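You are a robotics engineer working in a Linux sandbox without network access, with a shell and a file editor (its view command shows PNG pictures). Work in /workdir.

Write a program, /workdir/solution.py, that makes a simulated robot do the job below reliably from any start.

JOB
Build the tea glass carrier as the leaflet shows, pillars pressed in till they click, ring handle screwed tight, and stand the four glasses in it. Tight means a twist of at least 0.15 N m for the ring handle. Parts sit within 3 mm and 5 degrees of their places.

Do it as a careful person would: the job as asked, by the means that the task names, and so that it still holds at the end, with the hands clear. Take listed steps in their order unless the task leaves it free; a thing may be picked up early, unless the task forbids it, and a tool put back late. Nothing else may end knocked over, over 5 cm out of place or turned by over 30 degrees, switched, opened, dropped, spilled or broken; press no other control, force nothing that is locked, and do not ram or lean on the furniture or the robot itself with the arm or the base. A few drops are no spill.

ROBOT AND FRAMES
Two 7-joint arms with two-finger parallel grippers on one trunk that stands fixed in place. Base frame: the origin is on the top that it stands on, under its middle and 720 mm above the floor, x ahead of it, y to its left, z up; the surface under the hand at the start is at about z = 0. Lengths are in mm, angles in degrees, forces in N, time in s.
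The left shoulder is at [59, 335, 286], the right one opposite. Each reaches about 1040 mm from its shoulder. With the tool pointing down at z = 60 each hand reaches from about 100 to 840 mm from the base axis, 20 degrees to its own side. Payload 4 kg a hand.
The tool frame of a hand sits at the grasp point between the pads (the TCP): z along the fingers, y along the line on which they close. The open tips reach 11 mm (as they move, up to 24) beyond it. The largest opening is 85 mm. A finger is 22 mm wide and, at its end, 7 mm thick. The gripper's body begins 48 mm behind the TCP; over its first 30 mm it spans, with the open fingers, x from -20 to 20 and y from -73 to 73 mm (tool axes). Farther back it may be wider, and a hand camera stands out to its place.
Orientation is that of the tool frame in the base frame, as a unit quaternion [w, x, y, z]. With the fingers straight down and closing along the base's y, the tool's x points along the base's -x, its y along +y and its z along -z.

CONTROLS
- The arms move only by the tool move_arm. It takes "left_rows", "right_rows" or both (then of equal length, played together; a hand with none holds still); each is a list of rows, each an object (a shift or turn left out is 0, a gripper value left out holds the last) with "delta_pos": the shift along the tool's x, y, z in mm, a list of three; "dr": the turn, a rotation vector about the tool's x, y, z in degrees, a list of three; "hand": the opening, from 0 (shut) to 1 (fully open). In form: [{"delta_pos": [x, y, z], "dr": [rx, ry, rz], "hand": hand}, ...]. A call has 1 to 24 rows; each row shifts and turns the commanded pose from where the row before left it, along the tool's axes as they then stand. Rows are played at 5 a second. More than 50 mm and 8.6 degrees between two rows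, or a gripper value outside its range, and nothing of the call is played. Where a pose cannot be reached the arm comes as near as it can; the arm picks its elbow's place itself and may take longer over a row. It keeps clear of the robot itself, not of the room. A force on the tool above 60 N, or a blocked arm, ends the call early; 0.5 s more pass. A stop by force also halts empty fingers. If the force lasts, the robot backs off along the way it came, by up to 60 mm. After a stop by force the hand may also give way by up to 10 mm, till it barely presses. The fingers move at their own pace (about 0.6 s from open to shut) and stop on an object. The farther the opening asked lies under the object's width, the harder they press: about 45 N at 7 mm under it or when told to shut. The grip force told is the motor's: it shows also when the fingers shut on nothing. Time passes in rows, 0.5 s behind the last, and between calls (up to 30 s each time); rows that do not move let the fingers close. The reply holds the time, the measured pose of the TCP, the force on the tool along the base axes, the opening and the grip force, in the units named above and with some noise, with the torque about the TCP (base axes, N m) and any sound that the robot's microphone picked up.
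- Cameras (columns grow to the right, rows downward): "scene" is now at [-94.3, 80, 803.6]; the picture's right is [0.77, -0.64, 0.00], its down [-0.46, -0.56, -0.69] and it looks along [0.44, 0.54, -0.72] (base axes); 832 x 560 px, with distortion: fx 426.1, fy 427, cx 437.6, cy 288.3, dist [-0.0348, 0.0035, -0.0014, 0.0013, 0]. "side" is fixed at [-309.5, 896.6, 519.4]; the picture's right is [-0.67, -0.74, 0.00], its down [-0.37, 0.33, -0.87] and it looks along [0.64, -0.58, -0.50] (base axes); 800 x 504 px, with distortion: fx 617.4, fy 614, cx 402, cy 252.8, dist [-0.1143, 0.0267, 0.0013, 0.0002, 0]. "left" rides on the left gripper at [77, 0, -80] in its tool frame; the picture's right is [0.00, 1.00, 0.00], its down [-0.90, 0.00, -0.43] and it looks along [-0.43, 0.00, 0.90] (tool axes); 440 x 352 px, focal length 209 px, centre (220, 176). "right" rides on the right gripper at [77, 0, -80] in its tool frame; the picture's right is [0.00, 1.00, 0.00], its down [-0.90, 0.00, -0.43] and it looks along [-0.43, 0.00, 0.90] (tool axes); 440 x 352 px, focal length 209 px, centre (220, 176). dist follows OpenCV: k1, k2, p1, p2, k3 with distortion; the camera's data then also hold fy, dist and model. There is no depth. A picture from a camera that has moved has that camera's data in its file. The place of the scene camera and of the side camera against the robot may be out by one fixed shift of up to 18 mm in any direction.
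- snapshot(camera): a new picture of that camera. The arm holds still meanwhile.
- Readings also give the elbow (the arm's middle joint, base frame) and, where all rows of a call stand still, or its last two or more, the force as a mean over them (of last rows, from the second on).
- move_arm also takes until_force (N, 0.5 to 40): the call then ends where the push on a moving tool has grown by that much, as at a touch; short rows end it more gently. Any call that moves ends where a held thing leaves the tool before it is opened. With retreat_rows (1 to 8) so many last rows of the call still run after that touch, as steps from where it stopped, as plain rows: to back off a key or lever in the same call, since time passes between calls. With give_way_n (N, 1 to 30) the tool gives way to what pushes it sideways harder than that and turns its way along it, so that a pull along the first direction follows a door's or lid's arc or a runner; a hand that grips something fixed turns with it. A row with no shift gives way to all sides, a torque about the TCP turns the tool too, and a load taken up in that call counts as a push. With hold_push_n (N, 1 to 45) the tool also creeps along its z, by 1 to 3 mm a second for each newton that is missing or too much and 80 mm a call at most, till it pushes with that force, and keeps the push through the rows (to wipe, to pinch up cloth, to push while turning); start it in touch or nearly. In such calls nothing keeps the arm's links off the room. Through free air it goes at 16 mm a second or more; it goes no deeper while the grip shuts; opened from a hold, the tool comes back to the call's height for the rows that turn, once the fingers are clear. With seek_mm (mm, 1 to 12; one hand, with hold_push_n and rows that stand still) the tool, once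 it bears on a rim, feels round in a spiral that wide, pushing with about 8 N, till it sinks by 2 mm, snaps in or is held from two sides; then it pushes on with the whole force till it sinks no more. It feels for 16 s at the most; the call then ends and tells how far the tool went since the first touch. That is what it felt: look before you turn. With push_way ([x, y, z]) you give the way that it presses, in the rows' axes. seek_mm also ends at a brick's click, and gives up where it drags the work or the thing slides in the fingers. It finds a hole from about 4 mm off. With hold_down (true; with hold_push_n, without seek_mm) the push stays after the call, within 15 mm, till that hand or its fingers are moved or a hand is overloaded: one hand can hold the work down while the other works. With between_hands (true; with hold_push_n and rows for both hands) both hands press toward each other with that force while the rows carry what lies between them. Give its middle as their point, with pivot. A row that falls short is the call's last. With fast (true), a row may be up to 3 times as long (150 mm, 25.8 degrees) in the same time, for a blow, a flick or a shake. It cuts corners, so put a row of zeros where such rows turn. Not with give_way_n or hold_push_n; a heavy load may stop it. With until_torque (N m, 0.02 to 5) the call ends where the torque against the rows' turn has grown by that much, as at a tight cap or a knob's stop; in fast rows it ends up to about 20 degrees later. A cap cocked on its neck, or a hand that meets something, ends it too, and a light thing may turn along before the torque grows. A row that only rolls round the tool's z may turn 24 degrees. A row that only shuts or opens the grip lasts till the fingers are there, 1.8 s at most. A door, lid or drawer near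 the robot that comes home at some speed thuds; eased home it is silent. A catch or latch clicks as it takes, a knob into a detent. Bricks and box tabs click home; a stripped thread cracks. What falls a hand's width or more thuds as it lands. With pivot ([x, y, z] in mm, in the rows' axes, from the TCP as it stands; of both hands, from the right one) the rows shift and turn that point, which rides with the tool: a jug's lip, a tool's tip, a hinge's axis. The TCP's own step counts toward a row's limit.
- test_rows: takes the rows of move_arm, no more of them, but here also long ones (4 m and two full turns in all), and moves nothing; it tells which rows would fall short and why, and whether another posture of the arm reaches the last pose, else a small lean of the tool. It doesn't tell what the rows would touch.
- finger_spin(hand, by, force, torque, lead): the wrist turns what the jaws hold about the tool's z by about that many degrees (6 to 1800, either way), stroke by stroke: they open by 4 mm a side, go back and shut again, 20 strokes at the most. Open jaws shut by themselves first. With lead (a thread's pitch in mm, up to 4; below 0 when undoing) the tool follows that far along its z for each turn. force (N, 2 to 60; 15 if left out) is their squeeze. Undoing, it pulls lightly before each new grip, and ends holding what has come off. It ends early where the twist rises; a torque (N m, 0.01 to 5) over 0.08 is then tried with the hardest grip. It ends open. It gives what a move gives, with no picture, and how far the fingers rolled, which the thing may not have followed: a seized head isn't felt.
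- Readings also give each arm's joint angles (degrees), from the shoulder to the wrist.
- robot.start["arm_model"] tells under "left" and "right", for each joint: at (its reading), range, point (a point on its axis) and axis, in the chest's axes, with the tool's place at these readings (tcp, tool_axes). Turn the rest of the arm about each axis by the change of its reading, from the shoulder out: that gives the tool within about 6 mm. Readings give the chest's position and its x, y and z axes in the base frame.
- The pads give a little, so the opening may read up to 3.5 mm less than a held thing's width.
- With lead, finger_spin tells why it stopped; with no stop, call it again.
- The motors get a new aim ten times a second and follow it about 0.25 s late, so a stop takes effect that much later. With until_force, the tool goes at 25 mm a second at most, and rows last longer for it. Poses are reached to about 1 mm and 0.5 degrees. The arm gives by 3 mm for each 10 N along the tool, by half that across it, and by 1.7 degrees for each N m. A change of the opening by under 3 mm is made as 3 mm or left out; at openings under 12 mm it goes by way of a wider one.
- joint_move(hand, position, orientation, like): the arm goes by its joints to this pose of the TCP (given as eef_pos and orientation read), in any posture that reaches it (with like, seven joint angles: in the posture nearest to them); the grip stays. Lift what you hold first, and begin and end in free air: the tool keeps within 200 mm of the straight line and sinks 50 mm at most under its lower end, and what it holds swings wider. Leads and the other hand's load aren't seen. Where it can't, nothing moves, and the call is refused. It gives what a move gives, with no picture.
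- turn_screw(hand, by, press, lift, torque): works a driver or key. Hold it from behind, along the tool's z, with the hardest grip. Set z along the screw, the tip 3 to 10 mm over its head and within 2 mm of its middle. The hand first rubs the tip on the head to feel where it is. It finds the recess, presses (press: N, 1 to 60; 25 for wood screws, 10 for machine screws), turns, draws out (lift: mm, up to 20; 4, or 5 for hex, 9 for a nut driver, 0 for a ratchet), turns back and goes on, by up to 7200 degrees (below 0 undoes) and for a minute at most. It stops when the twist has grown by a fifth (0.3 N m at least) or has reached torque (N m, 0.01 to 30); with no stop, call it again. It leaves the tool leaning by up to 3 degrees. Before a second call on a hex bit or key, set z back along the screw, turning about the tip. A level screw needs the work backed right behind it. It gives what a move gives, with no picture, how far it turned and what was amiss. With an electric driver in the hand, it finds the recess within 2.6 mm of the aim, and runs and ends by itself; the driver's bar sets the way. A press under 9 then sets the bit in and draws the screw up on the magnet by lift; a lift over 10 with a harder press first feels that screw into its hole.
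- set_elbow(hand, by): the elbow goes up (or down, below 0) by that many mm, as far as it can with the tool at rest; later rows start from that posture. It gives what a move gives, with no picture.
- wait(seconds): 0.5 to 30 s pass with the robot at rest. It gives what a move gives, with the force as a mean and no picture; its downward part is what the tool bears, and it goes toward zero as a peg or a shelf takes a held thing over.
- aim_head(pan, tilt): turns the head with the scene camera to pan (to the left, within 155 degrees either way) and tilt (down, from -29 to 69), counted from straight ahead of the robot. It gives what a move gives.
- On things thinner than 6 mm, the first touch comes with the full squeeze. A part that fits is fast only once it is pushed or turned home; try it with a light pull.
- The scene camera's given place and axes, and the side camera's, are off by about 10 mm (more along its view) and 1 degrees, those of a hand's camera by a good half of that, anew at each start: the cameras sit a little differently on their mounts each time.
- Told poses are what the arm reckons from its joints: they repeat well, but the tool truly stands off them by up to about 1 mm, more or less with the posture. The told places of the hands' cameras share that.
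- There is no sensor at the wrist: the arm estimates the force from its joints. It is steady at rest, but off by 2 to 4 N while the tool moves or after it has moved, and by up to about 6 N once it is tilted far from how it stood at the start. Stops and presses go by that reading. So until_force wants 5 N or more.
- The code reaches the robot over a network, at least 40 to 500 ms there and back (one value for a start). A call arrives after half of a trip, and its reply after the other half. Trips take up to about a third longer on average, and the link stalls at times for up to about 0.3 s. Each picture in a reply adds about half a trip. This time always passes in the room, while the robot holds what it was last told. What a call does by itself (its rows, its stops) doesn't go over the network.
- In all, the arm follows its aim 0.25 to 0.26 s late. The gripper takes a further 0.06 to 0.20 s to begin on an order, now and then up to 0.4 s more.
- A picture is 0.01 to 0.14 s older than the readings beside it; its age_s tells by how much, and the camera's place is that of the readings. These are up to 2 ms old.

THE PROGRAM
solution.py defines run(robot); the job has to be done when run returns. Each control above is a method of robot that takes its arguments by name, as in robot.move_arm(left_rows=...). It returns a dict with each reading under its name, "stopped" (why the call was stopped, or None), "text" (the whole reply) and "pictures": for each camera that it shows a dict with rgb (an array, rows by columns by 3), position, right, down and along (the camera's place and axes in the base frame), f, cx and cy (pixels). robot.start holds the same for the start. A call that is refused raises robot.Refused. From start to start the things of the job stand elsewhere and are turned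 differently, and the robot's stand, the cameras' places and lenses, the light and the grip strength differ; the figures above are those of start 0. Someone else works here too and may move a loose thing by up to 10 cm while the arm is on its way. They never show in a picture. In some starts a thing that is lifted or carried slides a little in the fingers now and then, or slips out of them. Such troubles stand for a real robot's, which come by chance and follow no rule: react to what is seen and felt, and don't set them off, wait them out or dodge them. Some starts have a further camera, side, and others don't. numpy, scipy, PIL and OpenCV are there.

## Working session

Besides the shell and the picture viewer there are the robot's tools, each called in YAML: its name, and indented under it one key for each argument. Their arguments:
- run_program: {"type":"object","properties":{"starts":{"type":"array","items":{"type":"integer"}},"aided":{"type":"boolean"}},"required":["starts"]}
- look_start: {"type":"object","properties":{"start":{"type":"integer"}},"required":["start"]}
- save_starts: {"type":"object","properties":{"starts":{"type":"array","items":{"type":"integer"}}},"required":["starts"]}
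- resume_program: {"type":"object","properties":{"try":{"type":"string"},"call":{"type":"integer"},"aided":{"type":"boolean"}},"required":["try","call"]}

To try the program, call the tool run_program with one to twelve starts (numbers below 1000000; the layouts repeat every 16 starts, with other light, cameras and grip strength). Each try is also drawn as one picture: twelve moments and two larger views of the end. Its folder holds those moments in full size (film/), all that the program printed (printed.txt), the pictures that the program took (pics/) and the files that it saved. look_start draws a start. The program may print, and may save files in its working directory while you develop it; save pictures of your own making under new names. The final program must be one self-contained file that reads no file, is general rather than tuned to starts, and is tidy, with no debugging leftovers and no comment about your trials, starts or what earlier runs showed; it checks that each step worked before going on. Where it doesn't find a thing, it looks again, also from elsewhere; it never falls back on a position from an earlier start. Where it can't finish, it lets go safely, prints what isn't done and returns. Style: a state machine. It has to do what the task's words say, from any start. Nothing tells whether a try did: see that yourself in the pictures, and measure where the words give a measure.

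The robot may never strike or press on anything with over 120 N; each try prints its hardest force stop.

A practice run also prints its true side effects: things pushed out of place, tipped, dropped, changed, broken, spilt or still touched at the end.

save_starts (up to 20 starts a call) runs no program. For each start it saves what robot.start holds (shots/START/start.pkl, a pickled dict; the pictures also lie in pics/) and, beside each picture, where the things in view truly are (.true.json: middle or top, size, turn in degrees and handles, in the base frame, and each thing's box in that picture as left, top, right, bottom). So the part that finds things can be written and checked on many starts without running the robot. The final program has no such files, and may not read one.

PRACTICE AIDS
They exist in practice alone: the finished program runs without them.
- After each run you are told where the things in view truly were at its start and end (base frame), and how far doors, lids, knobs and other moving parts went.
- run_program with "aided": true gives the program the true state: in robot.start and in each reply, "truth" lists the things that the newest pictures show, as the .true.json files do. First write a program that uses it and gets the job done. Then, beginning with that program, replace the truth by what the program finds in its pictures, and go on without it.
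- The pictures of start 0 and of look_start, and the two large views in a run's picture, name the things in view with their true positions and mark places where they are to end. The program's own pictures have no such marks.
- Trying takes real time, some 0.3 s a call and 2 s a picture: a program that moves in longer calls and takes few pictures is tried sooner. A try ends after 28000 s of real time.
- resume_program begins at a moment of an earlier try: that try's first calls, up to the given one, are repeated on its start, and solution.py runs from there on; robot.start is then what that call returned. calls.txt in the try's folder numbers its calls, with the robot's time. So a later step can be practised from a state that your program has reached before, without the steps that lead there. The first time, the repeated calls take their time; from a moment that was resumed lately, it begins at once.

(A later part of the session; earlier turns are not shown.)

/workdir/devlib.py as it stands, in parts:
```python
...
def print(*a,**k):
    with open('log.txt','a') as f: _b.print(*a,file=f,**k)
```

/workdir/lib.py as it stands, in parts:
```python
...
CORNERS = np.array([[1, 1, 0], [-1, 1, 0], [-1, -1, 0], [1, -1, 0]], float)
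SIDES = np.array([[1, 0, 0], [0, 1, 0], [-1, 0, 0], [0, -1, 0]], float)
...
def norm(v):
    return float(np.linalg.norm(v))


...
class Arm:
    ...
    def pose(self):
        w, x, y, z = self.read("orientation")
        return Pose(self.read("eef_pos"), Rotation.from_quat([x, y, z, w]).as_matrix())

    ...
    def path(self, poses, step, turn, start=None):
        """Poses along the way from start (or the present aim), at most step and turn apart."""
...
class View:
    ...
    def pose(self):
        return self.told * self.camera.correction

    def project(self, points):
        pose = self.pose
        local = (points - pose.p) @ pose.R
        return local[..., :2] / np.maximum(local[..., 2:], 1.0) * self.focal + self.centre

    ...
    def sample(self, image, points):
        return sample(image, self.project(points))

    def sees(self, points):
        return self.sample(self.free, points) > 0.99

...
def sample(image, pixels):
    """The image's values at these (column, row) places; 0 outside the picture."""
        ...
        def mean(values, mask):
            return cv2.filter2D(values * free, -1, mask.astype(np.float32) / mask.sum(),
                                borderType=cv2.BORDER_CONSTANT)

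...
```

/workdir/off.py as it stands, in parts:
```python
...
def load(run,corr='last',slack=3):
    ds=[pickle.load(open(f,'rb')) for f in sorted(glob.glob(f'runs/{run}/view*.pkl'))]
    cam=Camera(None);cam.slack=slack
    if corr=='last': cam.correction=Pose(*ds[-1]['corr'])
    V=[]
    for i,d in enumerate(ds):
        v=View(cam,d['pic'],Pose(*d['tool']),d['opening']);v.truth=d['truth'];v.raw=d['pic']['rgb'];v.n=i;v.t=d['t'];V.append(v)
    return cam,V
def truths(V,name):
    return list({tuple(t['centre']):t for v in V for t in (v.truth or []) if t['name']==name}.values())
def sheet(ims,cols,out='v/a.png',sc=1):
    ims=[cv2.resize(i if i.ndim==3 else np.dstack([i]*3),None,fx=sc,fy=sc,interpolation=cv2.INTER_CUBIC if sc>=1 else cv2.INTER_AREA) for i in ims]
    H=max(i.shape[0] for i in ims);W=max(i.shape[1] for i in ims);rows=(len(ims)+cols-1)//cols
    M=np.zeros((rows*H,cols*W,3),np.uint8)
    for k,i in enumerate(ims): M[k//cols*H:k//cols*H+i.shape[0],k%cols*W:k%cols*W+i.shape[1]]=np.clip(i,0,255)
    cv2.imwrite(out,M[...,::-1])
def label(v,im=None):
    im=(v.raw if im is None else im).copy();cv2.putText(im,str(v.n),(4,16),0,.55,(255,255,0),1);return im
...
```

```bash
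cd /workdir && cat src/30_camera.py src/40_square.py && cat devlib.py off.py t_survey.py
```

```text
# ---------------------------------------------------------------------------------------------
# Pictures
# ---------------------------------------------------------------------------------------------

class Camera:
    """The hand camera, with the correction for how it sits on its mount."""

    def __init__(self, arm):
        self.arm = arm
        self.correction = Pose()
        self.slack = 16             # pixels by which the fingers may be off their computed outline

    def look(self):
        picture = self.arm.robot.snapshot(camera=self.arm.side)["pictures"][self.arm.side]
        return View(self, picture, self.arm.pose, self.arm.opening)


class View:
    """One picture, with its projection and the colour measures that tell the parts apart."""

    def __init__(self, camera, picture, tool, opening):
        self.camera, self.tool, self.opening = camera, tool, opening
        axes = Rotation.from_matrix(np.c_[picture["right"], picture["down"], picture["along"]]).as_matrix()
        self.told = Pose(picture["position"], axes)
        self.focal = float(picture["f"])
        self.centre = np.array([picture["cx"], picture["cy"]]) - 0.5
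        self.rgb = cv2.GaussianBlur(np.asarray(picture["rgb"], np.float32), (0, 0), 0.6)
        self.size = np.array(self.rgb.shape[1::-1])
        self._free = {}

    @property
    def pose(self):
        return self.told * self.camera.correction

    def project(self, points):
        pose = self.pose
        local = (points - pose.p) @ pose.R
        return local[..., :2] / np.maximum(local[..., 2:], 1.0) * self.focal + self.centre

    def on_level(self, pixel, z):
        """Where the ray through a pixel meets the level z."""
        ray = self.pose.R @ np.r_[(np.asarray(pixel) - self.centre) / self.focal, 1]
        return self.pose.p + ray * (z - self.pose.p[2]) / ray[2]

    @property
    def free(self):
        """1 where the hand does not hide the scene."""
        slack = self.camera.slack
        if slack not in self._free:
            mask = np.zeros(self.rgb.shape[:2], np.uint8)
            for box in self.project(self.tool(hand_outline(self.opening))):
                cv2.fillConvexPoly(mask, cv2.convexHull(np.clip(box, -4000, 4000).round().astype(np.int32)), 1)
            mask = cv2.dilate(mask, cv2.getStructuringElement(cv2.MORPH_ELLIPSE, (2 * slack + 1,) * 2))
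            self._free[slack] = np.pad(1.0 - mask[2:-2, 2:-2], 2).astype(np.float32)
        return self._free[slack]

    def sample(self, image, points):
        return sample(image, self.project(points))

    def sees(self, points):
        return self.sample(self.free, points) > 0.99

    @cached_property
    def light(self):
        return self.rgb[..., 1].copy()

    @cached_property
    def dark(self):
        return -self.light

    @cached_property
    def warm(self):
        """High on wood and brass, low on the teal plate."""
        return self.rgb[..., 0] - self.rgb[..., 2]

    @cached_property
    def teal(self):
        red, green, blue = np.moveaxis(self.rgb, 2, 0)
        return np.clip(((green + blue) / 2 - red) / (green + 12) / 0.2 - 0.8, 0, 1)


def hand_outline(opening):
    """Convex pieces that cover what the hand camera sees of the hand."""
    tip, half = fingertip(opening), opening / 2
    finger = [[(x, y, z) for x in (-11, 11) for y, z in
               ((half, tip), (half + 7, tip), (half + 14, tip - 9), (half + 14, tip - 38), (half, tip - 38))],
              [(x, y, z) for x in (-17, 17) for y, z in
               ((half + 1, tip - 38), (half + 31, tip - 46), (72, -85), (10, -85), (min(half + 1, 12), -66))]]
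    palm = [(x, y, z) for x in (-20, 20) for y, z in ((-26, -47), (26, -47), (40, -85), (0, -85), (-40, -85))]
    return np.array(finger + (np.array(finger) * [1, -1, 1]).tolist() + [palm], float)


def sample(image, pixels):
    """The image's values at these (column, row) places; 0 outside the picture."""
    flat = np.asarray(pixels, np.float32).reshape(-1, 2)
    padded = np.zeros((-len(flat) % 256 + len(flat), 2), np.float32)
    padded[:len(flat)] = flat
    values = cv2.remap(image, padded.reshape(-1, 256, 2), None, cv2.INTER_LINEAR)
    return values.reshape((-1,) + image.shape[2:])[:len(flat)].reshape(pixels.shape[:-1] + image.shape[2:])


def level_grid(centre, half, cell, z):
    """A square of points on the level z; rows run along x and columns along y."""
    steps = np.arange(-half, half + cell / 2, cell)
    x, y = np.meshgrid(centre[0] + steps, centre[1] + steps, indexing="ij")
    return np.dstack([x, y, np.full_like(x, z)])


Edge = namedtuple("Edge", "points along outward measure")
Edge.__doc__ = "Points of a part's edge; the view's measure of that name falls across it, going outward."


def ring_edge(pose, centre, radius, measure, count=28):
    radial = circle(count) @ pose.R.T
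    return Edge(pose(centre) + radius * radial, np.cross(pose.axis, radial), radial, measure)


def edge_normals(view, edge):
    """An edge's pixels and its outward unit normals in the picture."""
    pixels = view.project(edge.points)
    along = unit(view.project(edge.points + 0.2 * edge.along) - pixels)
    normals = along[:, ::-1] * [1, -1]
    outward = view.project(edge.points + 0.2 * edge.outward) - pixels
    return pixels, normals * np.where((normals * outward).sum(1) < 0, -1, 1)[:, None]


def trace_edge(view, edge, reach):
    """Looks for the edge up to reach pixels to either side of where it is expected."""
    pixels, normals = edge_normals(view, edge)
    offsets = np.arange(-reach - 1, reach + 1.01, 0.5)
    profile = sample(getattr(view, edge.measure), pixels[:, None] + offsets[:, None] * normals[:, None])
    fall = profile[:, :-3] - profile[:, 3:]
    best = np.clip(fall.argmax(1), 1, fall.shape[1] - 2)
    before, peak, after = (fall[np.arange(len(best)), best + k] for k in (-1, 0, 1))
    shift = offsets[best] + 0.75 + 0.25 * (after - before) / np.maximum(2 * peak - before - after, 1e-6)
    seen = sample(view.free, pixels) > 0.99
    found = seen & (peak >= np.maximum(before, after)) & (peak > 0.02 * np.ptp(getattr(view, edge.measure)))
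    return pixels + shift[:, None] * normals, normals, seen, found


Fit = namedtuple("Fit", "x support seen")


def fit_edges(views, model, spread, reaches):
    """Fits the parameters x of model(x, view) -> edges, starting from 0 with about this spread.

    Also returns the share of the visible edge points that were found in place, and their number.
    """
    spread = np.asarray(spread, float)
    x = np.zeros(len(spread))
    for reach in reaches:
        traces = [[np.concatenate(part) for part in zip(*(trace_edge(v, e, reach) for e in model(x, v)))]
                  for v in views]

        def misses(x):
            return np.concatenate([
                ((v.project(np.vstack([e.points for e in model(x, v)])) - pixels) * normals).sum(1)[found]
                for v, (pixels, normals, _, found) in zip(views, traces)])

        x = least_squares(lambda x: np.r_[misses(x), 0.5 * x / spread], x, loss="cauchy", x_scale=spread,
                          f_scale=max(0.35, reach / 6), max_nfev=8).x
    seen = sum(int(trace[2].sum()) for trace in traces)
    return Fit(x, (abs(misses(x)) < 0.9).sum() / max(seen, 1), seen)


# ---------------------------------------------------------------------------------------------
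# The base and the plate (their poses are those of the middle of their tops)
# ---------------------------------------------------------------------------------------------

def base_edges(pose, view):
    return ([ring_edge(pose, SEAT_OFFSET * c, CORK_RADIUS, "light") for c in CORNERS] +
            [ring_edge(pose, SOCKET_OFFSET * s, SOCKET_RADIUS, "dark", 10) for s in SIDES])


def plate_edges(pose, view):
    edges = []
    eye = view.pose.p
    for corner in CORNERS:
        edge = ring_edge(pose, SEAT_OFFSET * corner, BIG_HOLE_RADIUS, "warm")
        wall_shows = ((edge.points - eye) * edge.outward).sum(1) > 0
        edges.append(edge._replace(points=edge.points - np.outer(wall_shows, PLATE_THICKNESS * pose.axis)))
    for side in SIDES:
        outward, along = pose.R @ side, pose.R @ np.cross(UP, side)
        points = pose.p + SQUARE * outward + np.outer(np.linspace(-66, 66, 12), along)
        points -= PLATE_THICKNESS * pose.axis * ((eye - points[0]) @ outward > 0)
        edges.append(Edge(points, np.tile(along, (12, 1)), np.tile(-outward, (12, 1)), "warm"))
    return edges


def spot_square(view, z, teal):
    """The best match of the base (or the teal plate) with its top on the level z: (score, pose)."""
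    cell = 3.0
    grid = level_grid(view.on_level(view.centre, z), 450, cell, z)
    free, tealness = view.sample(view.free, grid), view.sample(view.teal, grid)
    image = tealness if teal else view.sample(view.light, grid) / (view.light.mean() + 1)
    patch = level_grid((0, 0), 84, cell, 0)
    best = (0.0, None)
    for yaw in range(-45, 45, 5):
        local = abs(patch @ spin(yaw))[..., :2]
        disc = np.linalg.norm(local - SEAT_OFFSET, axis=2) < (BIG_HOLE_RADIUS if teal else CORK_RADIUS)
        body = (local.max(2) < SQUARE) & ~disc
        bright, dim = (body, ~body) if teal else (disc, body)

        def mean(values, mask):
            return cv2.filter2D(values * free, -1, mask.astype(np.float32) / mask.sum(),
                                borderType=cv2.BORDER_CONSTANT)

        shown = np.minimum(mean(1, bright), mean(1, dim))
        high, low = (mean(image, m) / np.maximum(mean(1, m), 0.1) for m in (bright, dim))
        scatter = sum(np.maximum(mean(image ** 2, m) / np.maximum(mean(1, m), 0.1) - level ** 2, 0)
                      for m, level in ((bright, high), (dim, low)))
        score = (high - low) / np.sqrt(scatter + (high - low) ** 2 + 0.02) * np.sqrt(np.maximum(shown, 0))
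        if not teal:
            score *= mean(tealness, body) < 0.1
        at = np.unravel_index(score.argmax(), score.shape)
        if score[at] > best[0]:
            best = (float(score[at]), Pose(grid[at], spin(yaw)))
    return best


def fit_square(views, edges, pose, spread=(5, 5, 1, 0.01, 0.01, 3), reaches=(6, 3, 2)):
    fit = fit_edges(views, lambda x, view: edges(pose.nudged(x), view), spread, reaches)
    return pose.nudged(fit.x), fit


def calibrate(camera, views, base):
    """Finds the camera's mount from several views of the base, and returns the base's pose."""
    start = camera.correction

    def model(x, view):
        camera.correction = start.nudged(x[:6])
        return base_edges(base.nudged(np.r_[x[6:9], 0, 0, x[9]]), view)

    fit = fit_edges(views, model, (5, 5, 5, 0.6, 0.6, 0.6, 8, 8, 0.5, 3), (12, 8, 4, 2, 2))
    camera.correction = start.nudged(fit.x[:6])
    return base.nudged(np.r_[fit.x[6:9], 0, 0, fit.x[9]]), fit


# ---- dev hooks
import pickle as _pk
np.set_printoptions(precision=2,suppress=True,linewidth=200)
_N=[0]; TRUTH={}
def _look(self):
    o=self.arm.robot.snapshot(camera=self.arm.side)
    pic=o["pictures"][self.arm.side]
    v=View(self,pic,self.arm.pose,self.arm.opening)
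    v.truth=o.get('truth'); v.n=_N[0]
    _pk.dump(dict(pic=pic,tool=(v.tool.p,v.tool.R),opening=v.opening,truth=o.get('truth'),corr=(self.correction.p,self.correction.R),t=self.arm.reply['t'],joints=self.arm.read('joint angles')),open('view%03d.pkl'%_N[0],'wb'))
    _N[0]+=1
    return v
Camera.look=_look
import builtins as _b
def print(*a,**k):
    with open('log.txt','a') as f: _b.print(*a,file=f,**k)
import pickle,glob,numpy as np,cv2
from lib import *
np.set_printoptions(precision=2,suppress=True,linewidth=200)
def load(run,corr='last',slack=3):
    ds=[pickle.load(open(f,'rb')) for f in sorted(glob.glob(f'runs/{run}/view*.pkl'))]
    cam=Camera(None);cam.slack=slack
    if corr=='last': cam.correction=Pose(*ds[-1]['corr'])
    V=[]
    for i,d in enumerate(ds):
        v=View(cam,d['pic'],Pose(*d['tool']),d['opening']);v.truth=d['truth'];v.raw=d['pic']['rgb'];v.n=i;v.t=d['t'];V.append(v)
    return cam,V
def truths(V,name):
    return list({tuple(t['centre']):t for v in V for t in (v.truth or []) if t['name']==name}.values())
def sheet(ims,cols,out='v/a.png',sc=1):
    ims=[cv2.resize(i if i.ndim==3 else np.dstack([i]*3),None,fx=sc,fy=sc,interpolation=cv2.INTER_CUBIC if sc>=1 else cv2.INTER_AREA) for i in ims]
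    H=max(i.shape[0] for i in ims);W=max(i.shape[1] for i in ims);rows=(len(ims)+cols-1)//cols
    M=np.zeros((rows*H,cols*W,3),np.uint8)
    for k,i in enumerate(ims): M[k//cols*H:k//cols*H+i.shape[0],k%cols*W:k%cols*W+i.shape[1]]=np.clip(i,0,255)
    cv2.imwrite(out,M[...,::-1])
def label(v,im=None):
    im=(v.raw if im is None else im).copy();cv2.putText(im,str(v.n),(4,16),0,.55,(255,255,0),1);return im
def draw(im,px,col=(255,0,255),sc=1):
    for u in np.reshape(px,(-1,2)):
        q=np.round((u+.5)*sc-.5).astype(int)
        if 0<=q[0]<im.shape[1] and 0<=q[1]<im.shape[0]: im[q[1],q[0]]=col
def gaze(arm,target,eye_dir,height,yaw,lean=(0,0)):
    R=tool_orientation(yaw,lean)
    d=R@unit([-0.2,0,1.0])
    eye=np.array(target)-d*(height-target[2])/-d[2]
    return Pose(eye-R@[77,0,-80],R)
def run(robot):
    L=Arm(robot,'left');Rr=Arm(robot,'right');cam=Camera(L)
    Rr.move(Rr.pose.at_height(max(330,Rr.pose.p[2])),Pose([330,-330,360],tool_orientation(-60)))
    L.reply=Rr.reply
    L.move(L.pose.at_height(380),Pose([420,290,400],tool_orientation(180)))
    v=cam.look()
    s,base=spot_square(v,29,False);s2,plate=spot_square(v,25,True)
    print(s,base.p,base.yaw,s2,plate.p,plate.yaw)
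    az=heading(base.p-L.shoulder)
    views=[v]
    for roll,lean in [(-120,0),(-40,0),(40,0),(120,0),(0,25),(0,-20)]:
        R=tool_orientation(az-180-roll,spin(az)[:2,:2]@[0,-lean])
        p=Pose(base.p-R[:,2]*165,R)
        L.move(p);L.play([{}]); views.append(cam.look());print(roll,L.read('joint angles'))
    base,fit=calibrate(cam,views,base);cam.slack=3
    print('cal',cam.correction.p,rotation_vector(cam.correction.R),base.p,base.yaw,fit.support,fit.seen)
    b=base.p
    for (dx,dy,z,roll,lean) in [(-185,-145,210,0,0),(-185,-145,210,90,0),(20,-165,230,0,0),(20,-165,230,90,10),(20,-165,230,-90,10),(-180,0,220,0,-15),
            (-20,150,330,0,0),(-120,150,330,0,-5),(-230,150,330,0,-20),(-290,190,280,0,-35),(90,150,280,0,25),(90,150,280,70,15),(-290,150,280,-70,-35)]:
        t=b+[dx,dy,0];az=heading(t-L.shoulder+[60,0,0])
        for extra in range(0,45,5):
            p=gaze(L,t,None,z,az-180-roll,spin(az)[:2,:2]@[0,-lean+extra])
            if L.strain(p)<0.6 and p.p[2]>135: break
        h=max(p.p[2],L.aim.p[2],200)
        way=[L.aim.at_height(h),p.at_height(h),p]
        ok=L.can_reach(*way)
        print(dx,dy,extra,round(L.strain(p),2),ok)
        if ok: L.move(*way);L.play([{}]);cam.look();print('    ',L.read('joint angles'),L.roll(p))
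```

```bash
cd /workdir; ls runs; ls v | head -50
```

```text
002_start12
004_start12
005_start12
006_start12
007_start12
008_start16
008_start26
009_start14
009_start17
009_start19
009_start20
009_start25
009_start27
009_start31
009_start7
L0.png
L1.png
L10.png
L11.png
L14.png
L15.png
L16.png
L19.png
L2.png
L26.png
L3.png
L31.png
L4.png
L5.png
L6.png
L7.png
a.png
b.png
c.png
sc0.png
sc1.png
sc2.png
sc3.png
```

View /workdir/start0/pics/000_scene.png

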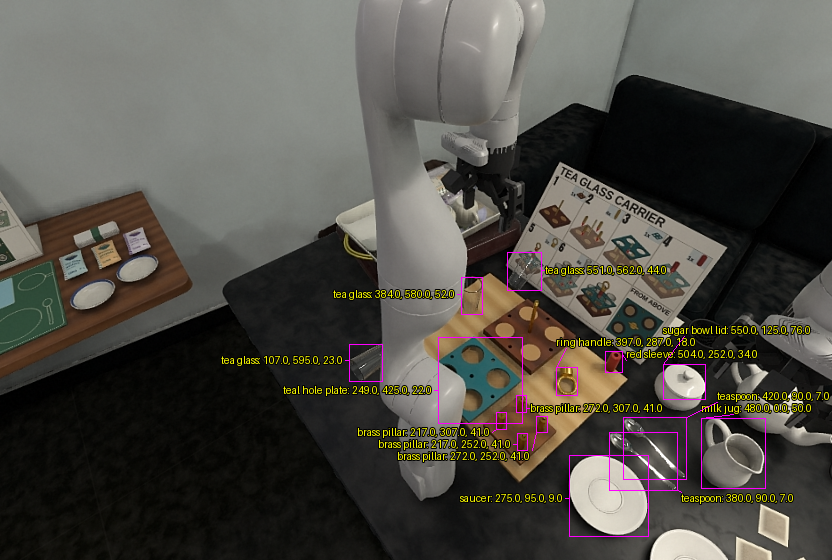

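```bash
cd /workdir && for r in runs/009_start*; do echo $r; head -3 $r/log.txt | cut -c1-150; grep -c False $r/log.txt; done; python3 -c "
import json
for t in json.load(open('shots/0/pics/000_scene.true.json')) if False else []: print(t)
"; ls shots/0 shots/0/pics; python3 - <<'E'
import json
d=json.load(open('/workdir/shots/0/pics/000_scene.true.json'))
d=d if isinstance(d,list) else d.get('things',d)
for t in d: print(t)
E
```

```text
runs/009_start14
0.9476304650306702 [423.24 224.65  29.  ] 0.0 0.9310698509216309 [244.35 224.66  25.  ] 0.0
-120 [  13.9   17.    -2.4  108.8    0.6   54.2 -119.7]
-40 [  0.5  18.5 -19.9 108.2   7.7  54.7 -47.2]
0
runs/009_start17
0.957555890083313 [432.74 225.54  29.  ] 0.0 0.9117069840431213 [250.85 228.53  25.  ] 0.0
-120 [  34.3   18.4   24.3  108.    -9.    55.3 -109.6]
-40 [ 21.1  18.1   7.1 107.4  -2.5  54.7 -36.7]
0
runs/009_start19
0.9396710991859436 [415.61 177.95  29.  ] 0.0 0.8977884650230408 [236.69 180.97  25.  ] 0.0
-120 [  31.    17.7   10.4  107.7   -4.    54.7 -114.8]
-40 [ 18.1  18.3  -5.8 107.1   2.   54.6 -41. ]
0
runs/009_start20
0.9596087336540222 [427.82 228.69  29.  ] 0.0 0.9241623878479004 [248.94 231.68  25.  ] 0.0
-120 [  26.6   17.4   14.4  108.6   -5.2   54.4 -113.4]
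-40 [ 13.9  17.5  -1.7 108.3   0.7  54.  -39.7]
0
runs/009_start25
0.956938624382019 [427.42 230.2   29.  ] 0.0 0.9001052975654602 [248.5 230.2  25. ] 0.0
-120 [  17.7   17.1    3.5  108.6   -1.5   54.2 -117.4]
-40 [  3.9  18.1 -14.1 108.    5.1  54.6 -44.5]
0
runs/009_start27
0.9485616683959961 [380.28 166.7   29.  ] 0.0 0.8662034273147583 [201.37 169.7   25.  ] 0.0
-120 [  49.3   15.6   28.   112.9   -9.    53.8 -109. ]
-40 [ 36.   15.   11.5 112.2  -3.8  53.4 -34.9]
0
runs/009_start31
0.9672836661338806 [426.81 227.94  29.  ] 0.0 0.9138134717941284 [244.89 230.95  25.  ] 0.0
-120 [  43.1   19.    36.   109.3  -13.3   55.9 -104.4]
-40 [ 29.1  17.5  17.6 108.7  -6.4  55.  -32.2]
0
runs/009_start7
0.9546051025390625 [435.51 224.96  29.  ] 0.0 0.8884626626968384 [250.61 221.97  25.  ] 0.0
-120 [  41.4   20.2   34.2  107.4  -13.2   56.4 -105.4]
-40 [ 27.6  18.4  15.5 107.1  -5.6  55.1 -33.4]
0
shots/0:
pics
start.pkl

shots/0/pics:
000_left.json
000_left.png
000_left.true.json
000_right.json
000_right.png
000_right.true.json
000_scene.json
000_scene.png
000_scene.true.json
000_side.json
000_side.png
000_side.true.json
{'name': 'teal hole plate', 'centre': [249.0, 425.0, 22.0], 'size': [150.0, 150.0, 6.0], 'yaw': -90.0, 'tilt': 0, 'foot_top_z': [19.0, 25.0], 'box': [438, 337, 522, 423]}
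{'name': 'red sleeve', 'centre': [504.0, 252.0, 34.0], 'size': [22.0, 21.0, 50.0], 'yaw': 98.0, 'tilt': 0, 'foot_top_z': [9.0, 59.0], 'box': [605, 351, 622, 372]}
{'name': 'tea glass', 'centre': [107.0, 595.0, 23.0], 'size': [54.0, 54.0, 85.0], 'yaw': 92.0, 'tilt': 85, 'foot_top_z': [-13.0, 60.0], 'box': [349, 344, 382, 381]}
{'name': 'tea glass', 'centre': [309.0, 605.0, 52.0], 'size': [54.0, 54.0, 85.0], 'yaw': 90.0, 'tilt': 0, 'foot_top_z': [9.0, 94.0]}
{'name': 'tea glass', 'centre': [384.0, 580.0, 52.0], 'size': [54.0, 54.0, 85.0], 'yaw': -90.0, 'tilt': 0, 'foot_top_z': [9.0, 94.0], 'box': [461, 277, 482, 314]}
{'name': 'tea glass', 'centre': [551.0, 562.0, 44.0], 'size': [54.0, 54.0, 85.0], 'yaw': -165.0, 'tilt': 42, 'foot_top_z': [-9.0, 97.0], 'box': [507, 252, 541, 290]}
{'name': 'brass pillar', 'centre': [217.0, 307.0, 41.0], 'size': [14.0, 14.0, 57.0], 'yaw': -90.0, 'tilt': 0, 'foot_top_z': [12.0, 69.0], 'box': [496, 412, 506, 429]}
{'name': 'brass pillar', 'centre': [217.0, 252.0, 41.0], 'size': [14.0, 14.0, 57.0], 'yaw': -90.0, 'tilt': 0, 'foot_top_z': [12.0, 69.0], 'box': [517, 433, 527, 450]}
{'name': 'brass pillar', 'centre': [272.0, 307.0, 41.0], 'size': [14.0, 14.0, 57.0], 'yaw': -90.0, 'tilt': 0, 'foot_top_z': [12.0, 69.0], 'box': [516, 395, 526, 412]}
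{'name': 'brass pillar', 'centre': [272.0, 252.0, 41.0], 'size': [14.0, 14.0, 57.0], 'yaw': -90.0, 'tilt': 0, 'foot_top_z': [12.0, 69.0], 'box': [536, 416, 547, 432]}
{'name': 'ring handle', 'centre': [397.0, 287.0, 18.0], 'size': [46.0, 26.0, 60.0], 'yaw': -47.0, 'tilt': 103, 'foot_top_z': [-1.0, 38.0], 'box': [556, 367, 577, 395]}
{'name': 'milk jug', 'centre': [480.0, 0.0, 50.0], 'size': [115.0, 75.0, 100.0], 'yaw': 60.0, 'tilt': 0, 'foot_top_z': [0.0, 100.0], 'handles': [[507.0, 46.0, 64.0]], 'box': [701, 418, 765, 488]}
{'name': 'sugar bowl lid', 'centre': [550.0, 125.0, 76.0], 'size': [78.0, 78.0, 36.0], 'yaw': -90.0, 'tilt': 0, 'foot_top_z': [58.0, 94.0], 'handles': [[550.0, 125.0, 90.0]], 'box': [663, 364, 705, 399]}
{'name': 'teaspoon', 'centre': [380.0, 90.0, 7.0], 'size': [140.0, 29.0, 14.0], 'yaw': 93.0, 'tilt': 0, 'foot_top_z': [0.0, 14.0], 'handles': [[381.0, 71.0, 7.0]], 'box': [609, 432, 677, 490]}
{'name': 'teaspoon', 'centre': [420.0, 90.0, 7.0], 'size': [140.0, 29.0, 14.0], 'yaw': 86.0, 'tilt': 0, 'foot_top_z': [0.0, 14.0], 'handles': [[419.0, 71.0, 7.0]], 'box': [623, 417, 686, 479]}
{'name': 'saucer', 'centre': [275.0, 95.0, 9.0], 'size': [135.0, 133.0, 18.0], 'yaw': -90.0, 'tilt': 0, 'foot_top_z': [0.0, 18.0], 'box': [569, 455, 648, 536]}
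```

```bash
cd /workdir && python3 - <<'E'
from off import *
cam,V=load('009_start14')
sheet([label(V[i]) for i in (0,7,8,9,10,11,12,13,17)],3,'v/a.png')
for n in ('tea glass','ring handle','red sleeve','brass pillar'): print(n,[(t['centre'],t['yaw'],t['tilt']) for t in truths(V,n)])
print({t['name'] for v in V for t in v.truth or []})
E
```

```text
tea glass [([208.0, 344.0, 52.0], 3.0, 0), ([299.0, 380.0, 52.0], -90.0, 0), ([392.0, 359.0, 52.0], -61.0, 0), ([548.0, 378.0, 43.0], -100.0, 46)]
ring handle [([526.0, 59.0, 13.0], -76.0, 91)]
red sleeve [([481.0, 23.0, 34.0], 160.0, 0)]
brass pillar [([217.0, 107.0, 41.0], -90.0, 0), ([217.0, 52.0, 41.0], -90.0, 0), ([272.0, 107.0, 41.0], -90.0, 0), ([272.0, 52.0, 41.0], -90.0, 0)]
{'teal hole plate', 'mug', 'tea cup', 'ring handle', 'red sleeve', 'paper napkin', 'serving tray', 'carrier base', 'pale parts board', 'tea bag', 'brass pillar', 'tea glass', 'saucer', 'glass carrier leaflet', 'sugar bowl', 'teaspoon', 'milk jug', 'sugar bowl lid'}
```

View /workdir/v/a.png

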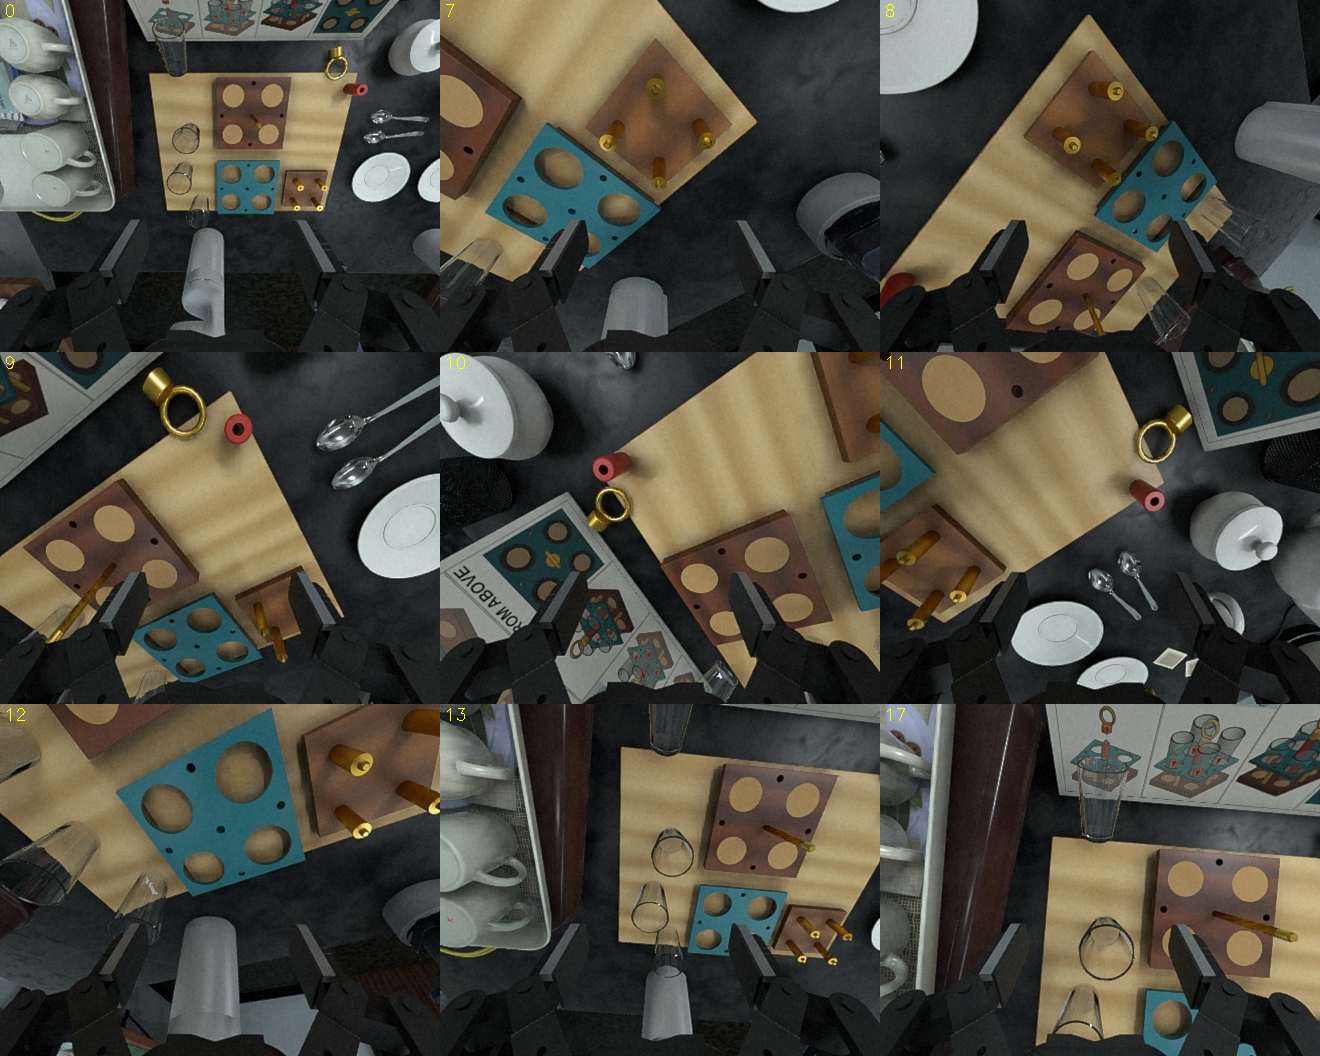

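```bash
cd /workdir && cat > col.py <<'E'
from off import *
import glob,os
RUNS=[os.path.basename(r) for r in sorted(glob.glob('runs/00[89]_start*'))]
if __name__=='__main__':
  for r in RUNS:
    cam,V=load(r)
    b=np.array(truths(V,'carrier base')[0]['centre'],float);b[2]=29
    def col(pts,views):
        o=[v.sample(v.rgb,pts)[v.sees(pts)] for v in views];return np.vstack(o)
    board=np.median(col(b+[-60,-110,-20]+np.random.uniform(-12,12,(50,3))*[1,1,0],V[:7]),0)
    cork=np.median(col(b+40*CORNERS,V[1:7]),0)
    base=np.median(col(b+np.array([[0,35,0],[35,0,0],[-35,0,0],[0,-35,0],[68,68,0]]),V[1:7]),0)
    P=np.array([t['centre'] for t in truths(V,'brass pillar')])
    rack=np.median(col(P.mean(0)*[1,1,0]+[0,0,21]+np.random.uniform(-8,8,(50,3))*[1,1,0],V[7:9]),0)
    side=np.median(col(P,V[7:9]),0)
    s=np.array(truths(V,'red sleeve')[0]['centre']);sl=np.median(col(s[None],V[9:12]),0)
    def ch(c):
        n=c/board*[190,160,110];return '%3d(%.2f %.2f)'%(n[0],n[1]/n[0],n[2]/n[0])
    print(r[4:],board.round(),'cork',ch(cork),'base',ch(base),'rack',ch(rack),'pil',ch(side),'slv',ch(sl))
E
python3 col.py
```

```text
start16 [175. 149. 107.] cork 171(0.78 0.50) base  93(0.67 0.53) rack 109(0.67 0.44) pil  98(0.53 0.07) slv 108(0.34 0.23)
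start26 [144. 120.  87.] cork 170(0.78 0.50) base  90(0.68 0.54) rack  98(0.66 0.40) pil  90(0.50 0.04) slv 152(0.36 0.31)
start14 [162. 144. 103.] cork 169(0.78 0.51) base  90(0.67 0.54) rack  97(0.68 0.44) pil  90(0.52 0.04) slv  97(0.36 0.26)
start17 [150. 121.  82.] cork 172(0.78 0.51) base  91(0.66 0.53) rack 100(0.67 0.43) pil  87(0.53 0.05) slv 108(0.28 0.19)
start19 [190. 171. 130.] cork 168(0.79 0.50) base  90(0.67 0.50) rack 103(0.66 0.40) pil 105(0.54 0.10) slv 169(0.42 0.37)
start20 [157. 142. 102.] cork 172(0.80 0.52) base  91(0.70 0.58) rack  98(0.70 0.46) pil  92(0.54 0.06) slv 106(0.38 0.27)
start25 [146. 118.  79.] cork 166(0.79 0.51) base  88(0.68 0.55) rack  91(0.68 0.42) pil  90(0.53 0.06) slv 150(0.35 0.28)
start27 [174. 140.  93.] cork 170(0.78 0.52) base  95(0.64 0.51) rack 104(0.68 0.45) pil  92(0.52 0.06) slv 161(0.33 0.27)
start31 [161. 131.  90.] cork 167(0.79 0.52) base  90(0.68 0.56) rack  92(0.69 0.45) pil  83(0.53 0.06) slv 144(0.32 0.26)
start7 [217. 172. 113.] cork 169(0.79 0.51) base  91(0.67 0.53) rack  98(0.67 0.43) pil  92(0.54 0.06) slv 106(0.36 0.23)
```

```bash
cd /workdir && python3 - <<'E'
from off import *
def brass(v):
    r,g,b=np.moveaxis(v.rgb,2,0)
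    return np.clip((np.minimum(g,r)-b)/(np.minimum(g,r)+10)/0.35-1.2,0,1.2)/1.2
def red(v):
    r,g,b=np.moveaxis(v.rgb,2,0)
    return np.clip((r-g)/(r+15)/0.2-1.7,0,1)
def crop(v,im,p,h=60):
    u=v.project(np.array(p,float)).round().astype(int);im=np.pad(im,((200,200),(200,200))+((0,0),)*(im.ndim-2));return im[u[1]+200-h:u[1]+200+h,u[0]+200-h:u[0]+200+h]
ims=[]
for r in ('009_start14','009_start19','009_start25'):
    cam,V=load(r)
    P=np.mean([t['centre'] for t in truths(V,'brass pillar')],0);R=truths(V,'ring handle')[0]['centre'];S=truths(V,'red sleeve')[0]['centre']
    for v,p,m in ((V[7],P,brass),(V[9],R,brass),(V[11],S,red)):
        h=70 if p is P else 45
        ims+=[cv2.resize(crop(v,v.raw,p,h),(240,240),interpolation=cv2.INTER_CUBIC),cv2.resize(crop(v,m(v)*255,p,h),(240,240),interpolation=cv2.INTER_CUBIC)]
sheet(ims,6)
E
```

```text
(no output)
```

View /workdir/v/a.png

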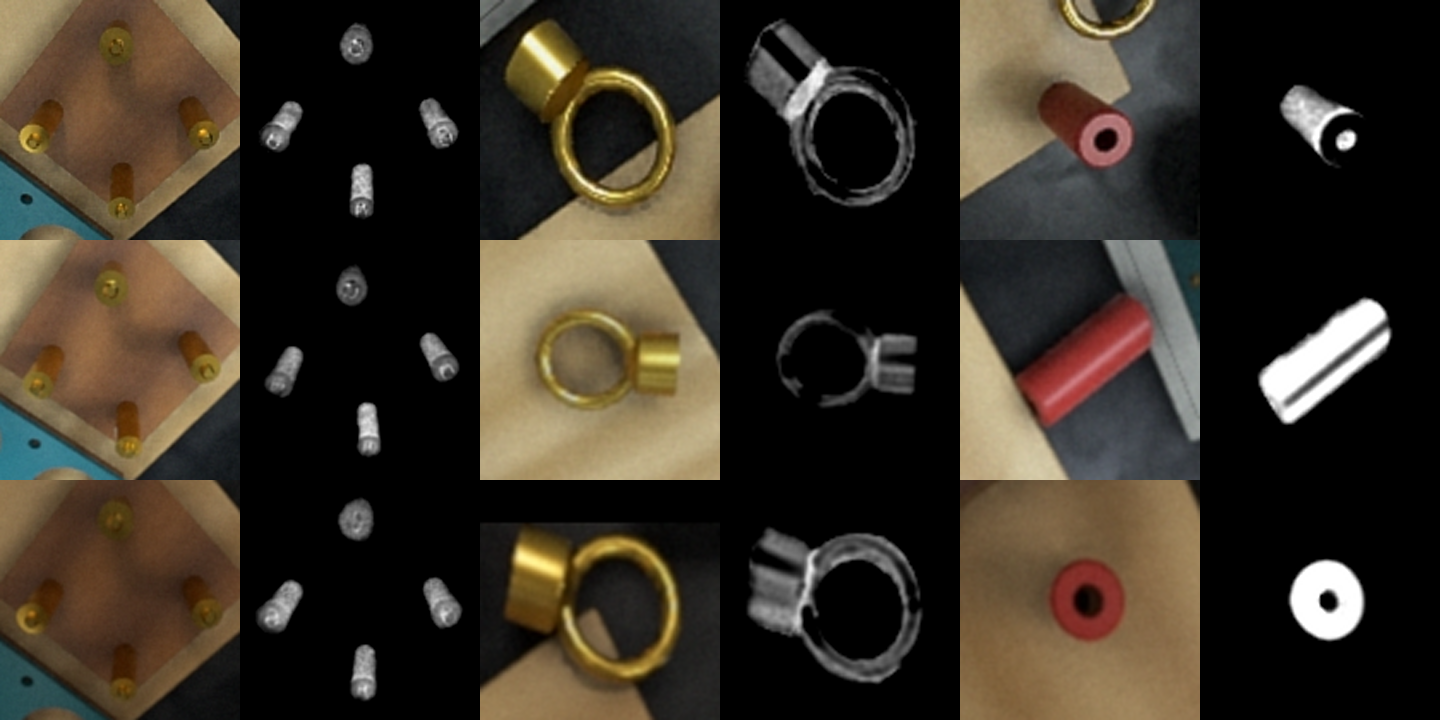

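```bash
cd /workdir && python3 - <<'E'
from off import *
def crop(v,im,p,h=60):
    u=v.project(np.array(p,float)).round().astype(int);im=np.pad(im,((300,300),(300,300))+((0,0),)*(im.ndim-2));return im[u[1]+300-h:u[1]+300+h,u[0]+300-h:u[0]+300+h]
ims=[]
for r,sel in (('009_start14',lambda t:t['tilt']>20),('009_start19',lambda t:t['tilt']>20),('008_start16',lambda t:t['tilt']>60),('009_start31',lambda t:t['tilt']>60),('009_start25',lambda t:t['tilt']<5)):
    cam,V=load(r)
    G=[t for t in truths(V,'tea glass') if sel(t)][0];p=np.array(G['centre'],float);print(r,G)
    vs=[v for v in V if v.sees(p[None]+30*SIDES).all()]
    vs=sorted(vs,key=lambda v:norm(v.pose.p-p))[:6]
    row=[]
    for v in vs:
        h=int(62*209/norm(v.pose.p-p))
        row.append(label(v,cv2.resize(np.clip(255*(crop(v,v.raw,p,h)/200.)**.7,0,255).astype(np.uint8),(230,230),interpolation=cv2.INTER_CUBIC)))
    ims+=row+[row[0]*0]*(6-len(row))
sheet(ims,6)
E
```

```text
009_start14 {'name': 'tea glass', 'centre': [548.0, 378.0, 43.0], 'size': [54.0, 54.0, 85.0], 'yaw': -100.0, 'tilt': 46, 'foot_top_z': [-10.0, 95.0]}
009_start19 {'name': 'tea glass', 'centre': [546.0, 319.0, 43.0], 'size': [54.0, 54.0, 85.0], 'yaw': 79.0, 'tilt': 44, 'foot_top_z': [-9.0, 96.0]}
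008_start16 {'name': 'tea glass', 'centre': [107.0, 595.0, 23.0], 'size': [54.0, 54.0, 85.0], 'yaw': 92.0, 'tilt': 85, 'foot_top_z': [-13.0, 60.0]}
009_start31 {'name': 'tea glass', 'centre': [130.0, 406.0, 23.0], 'size': [54.0, 54.0, 85.0], 'yaw': 108.0, 'tilt': 85, 'foot_top_z': [-12.0, 58.0]}
009_start25 {'name': 'tea glass', 'centre': [189.0, 365.0, 52.0], 'size': [54.0, 54.0, 85.0], 'yaw': -70.0, 'tilt': 0, 'foot_top_z': [9.0, 94.0]}
```

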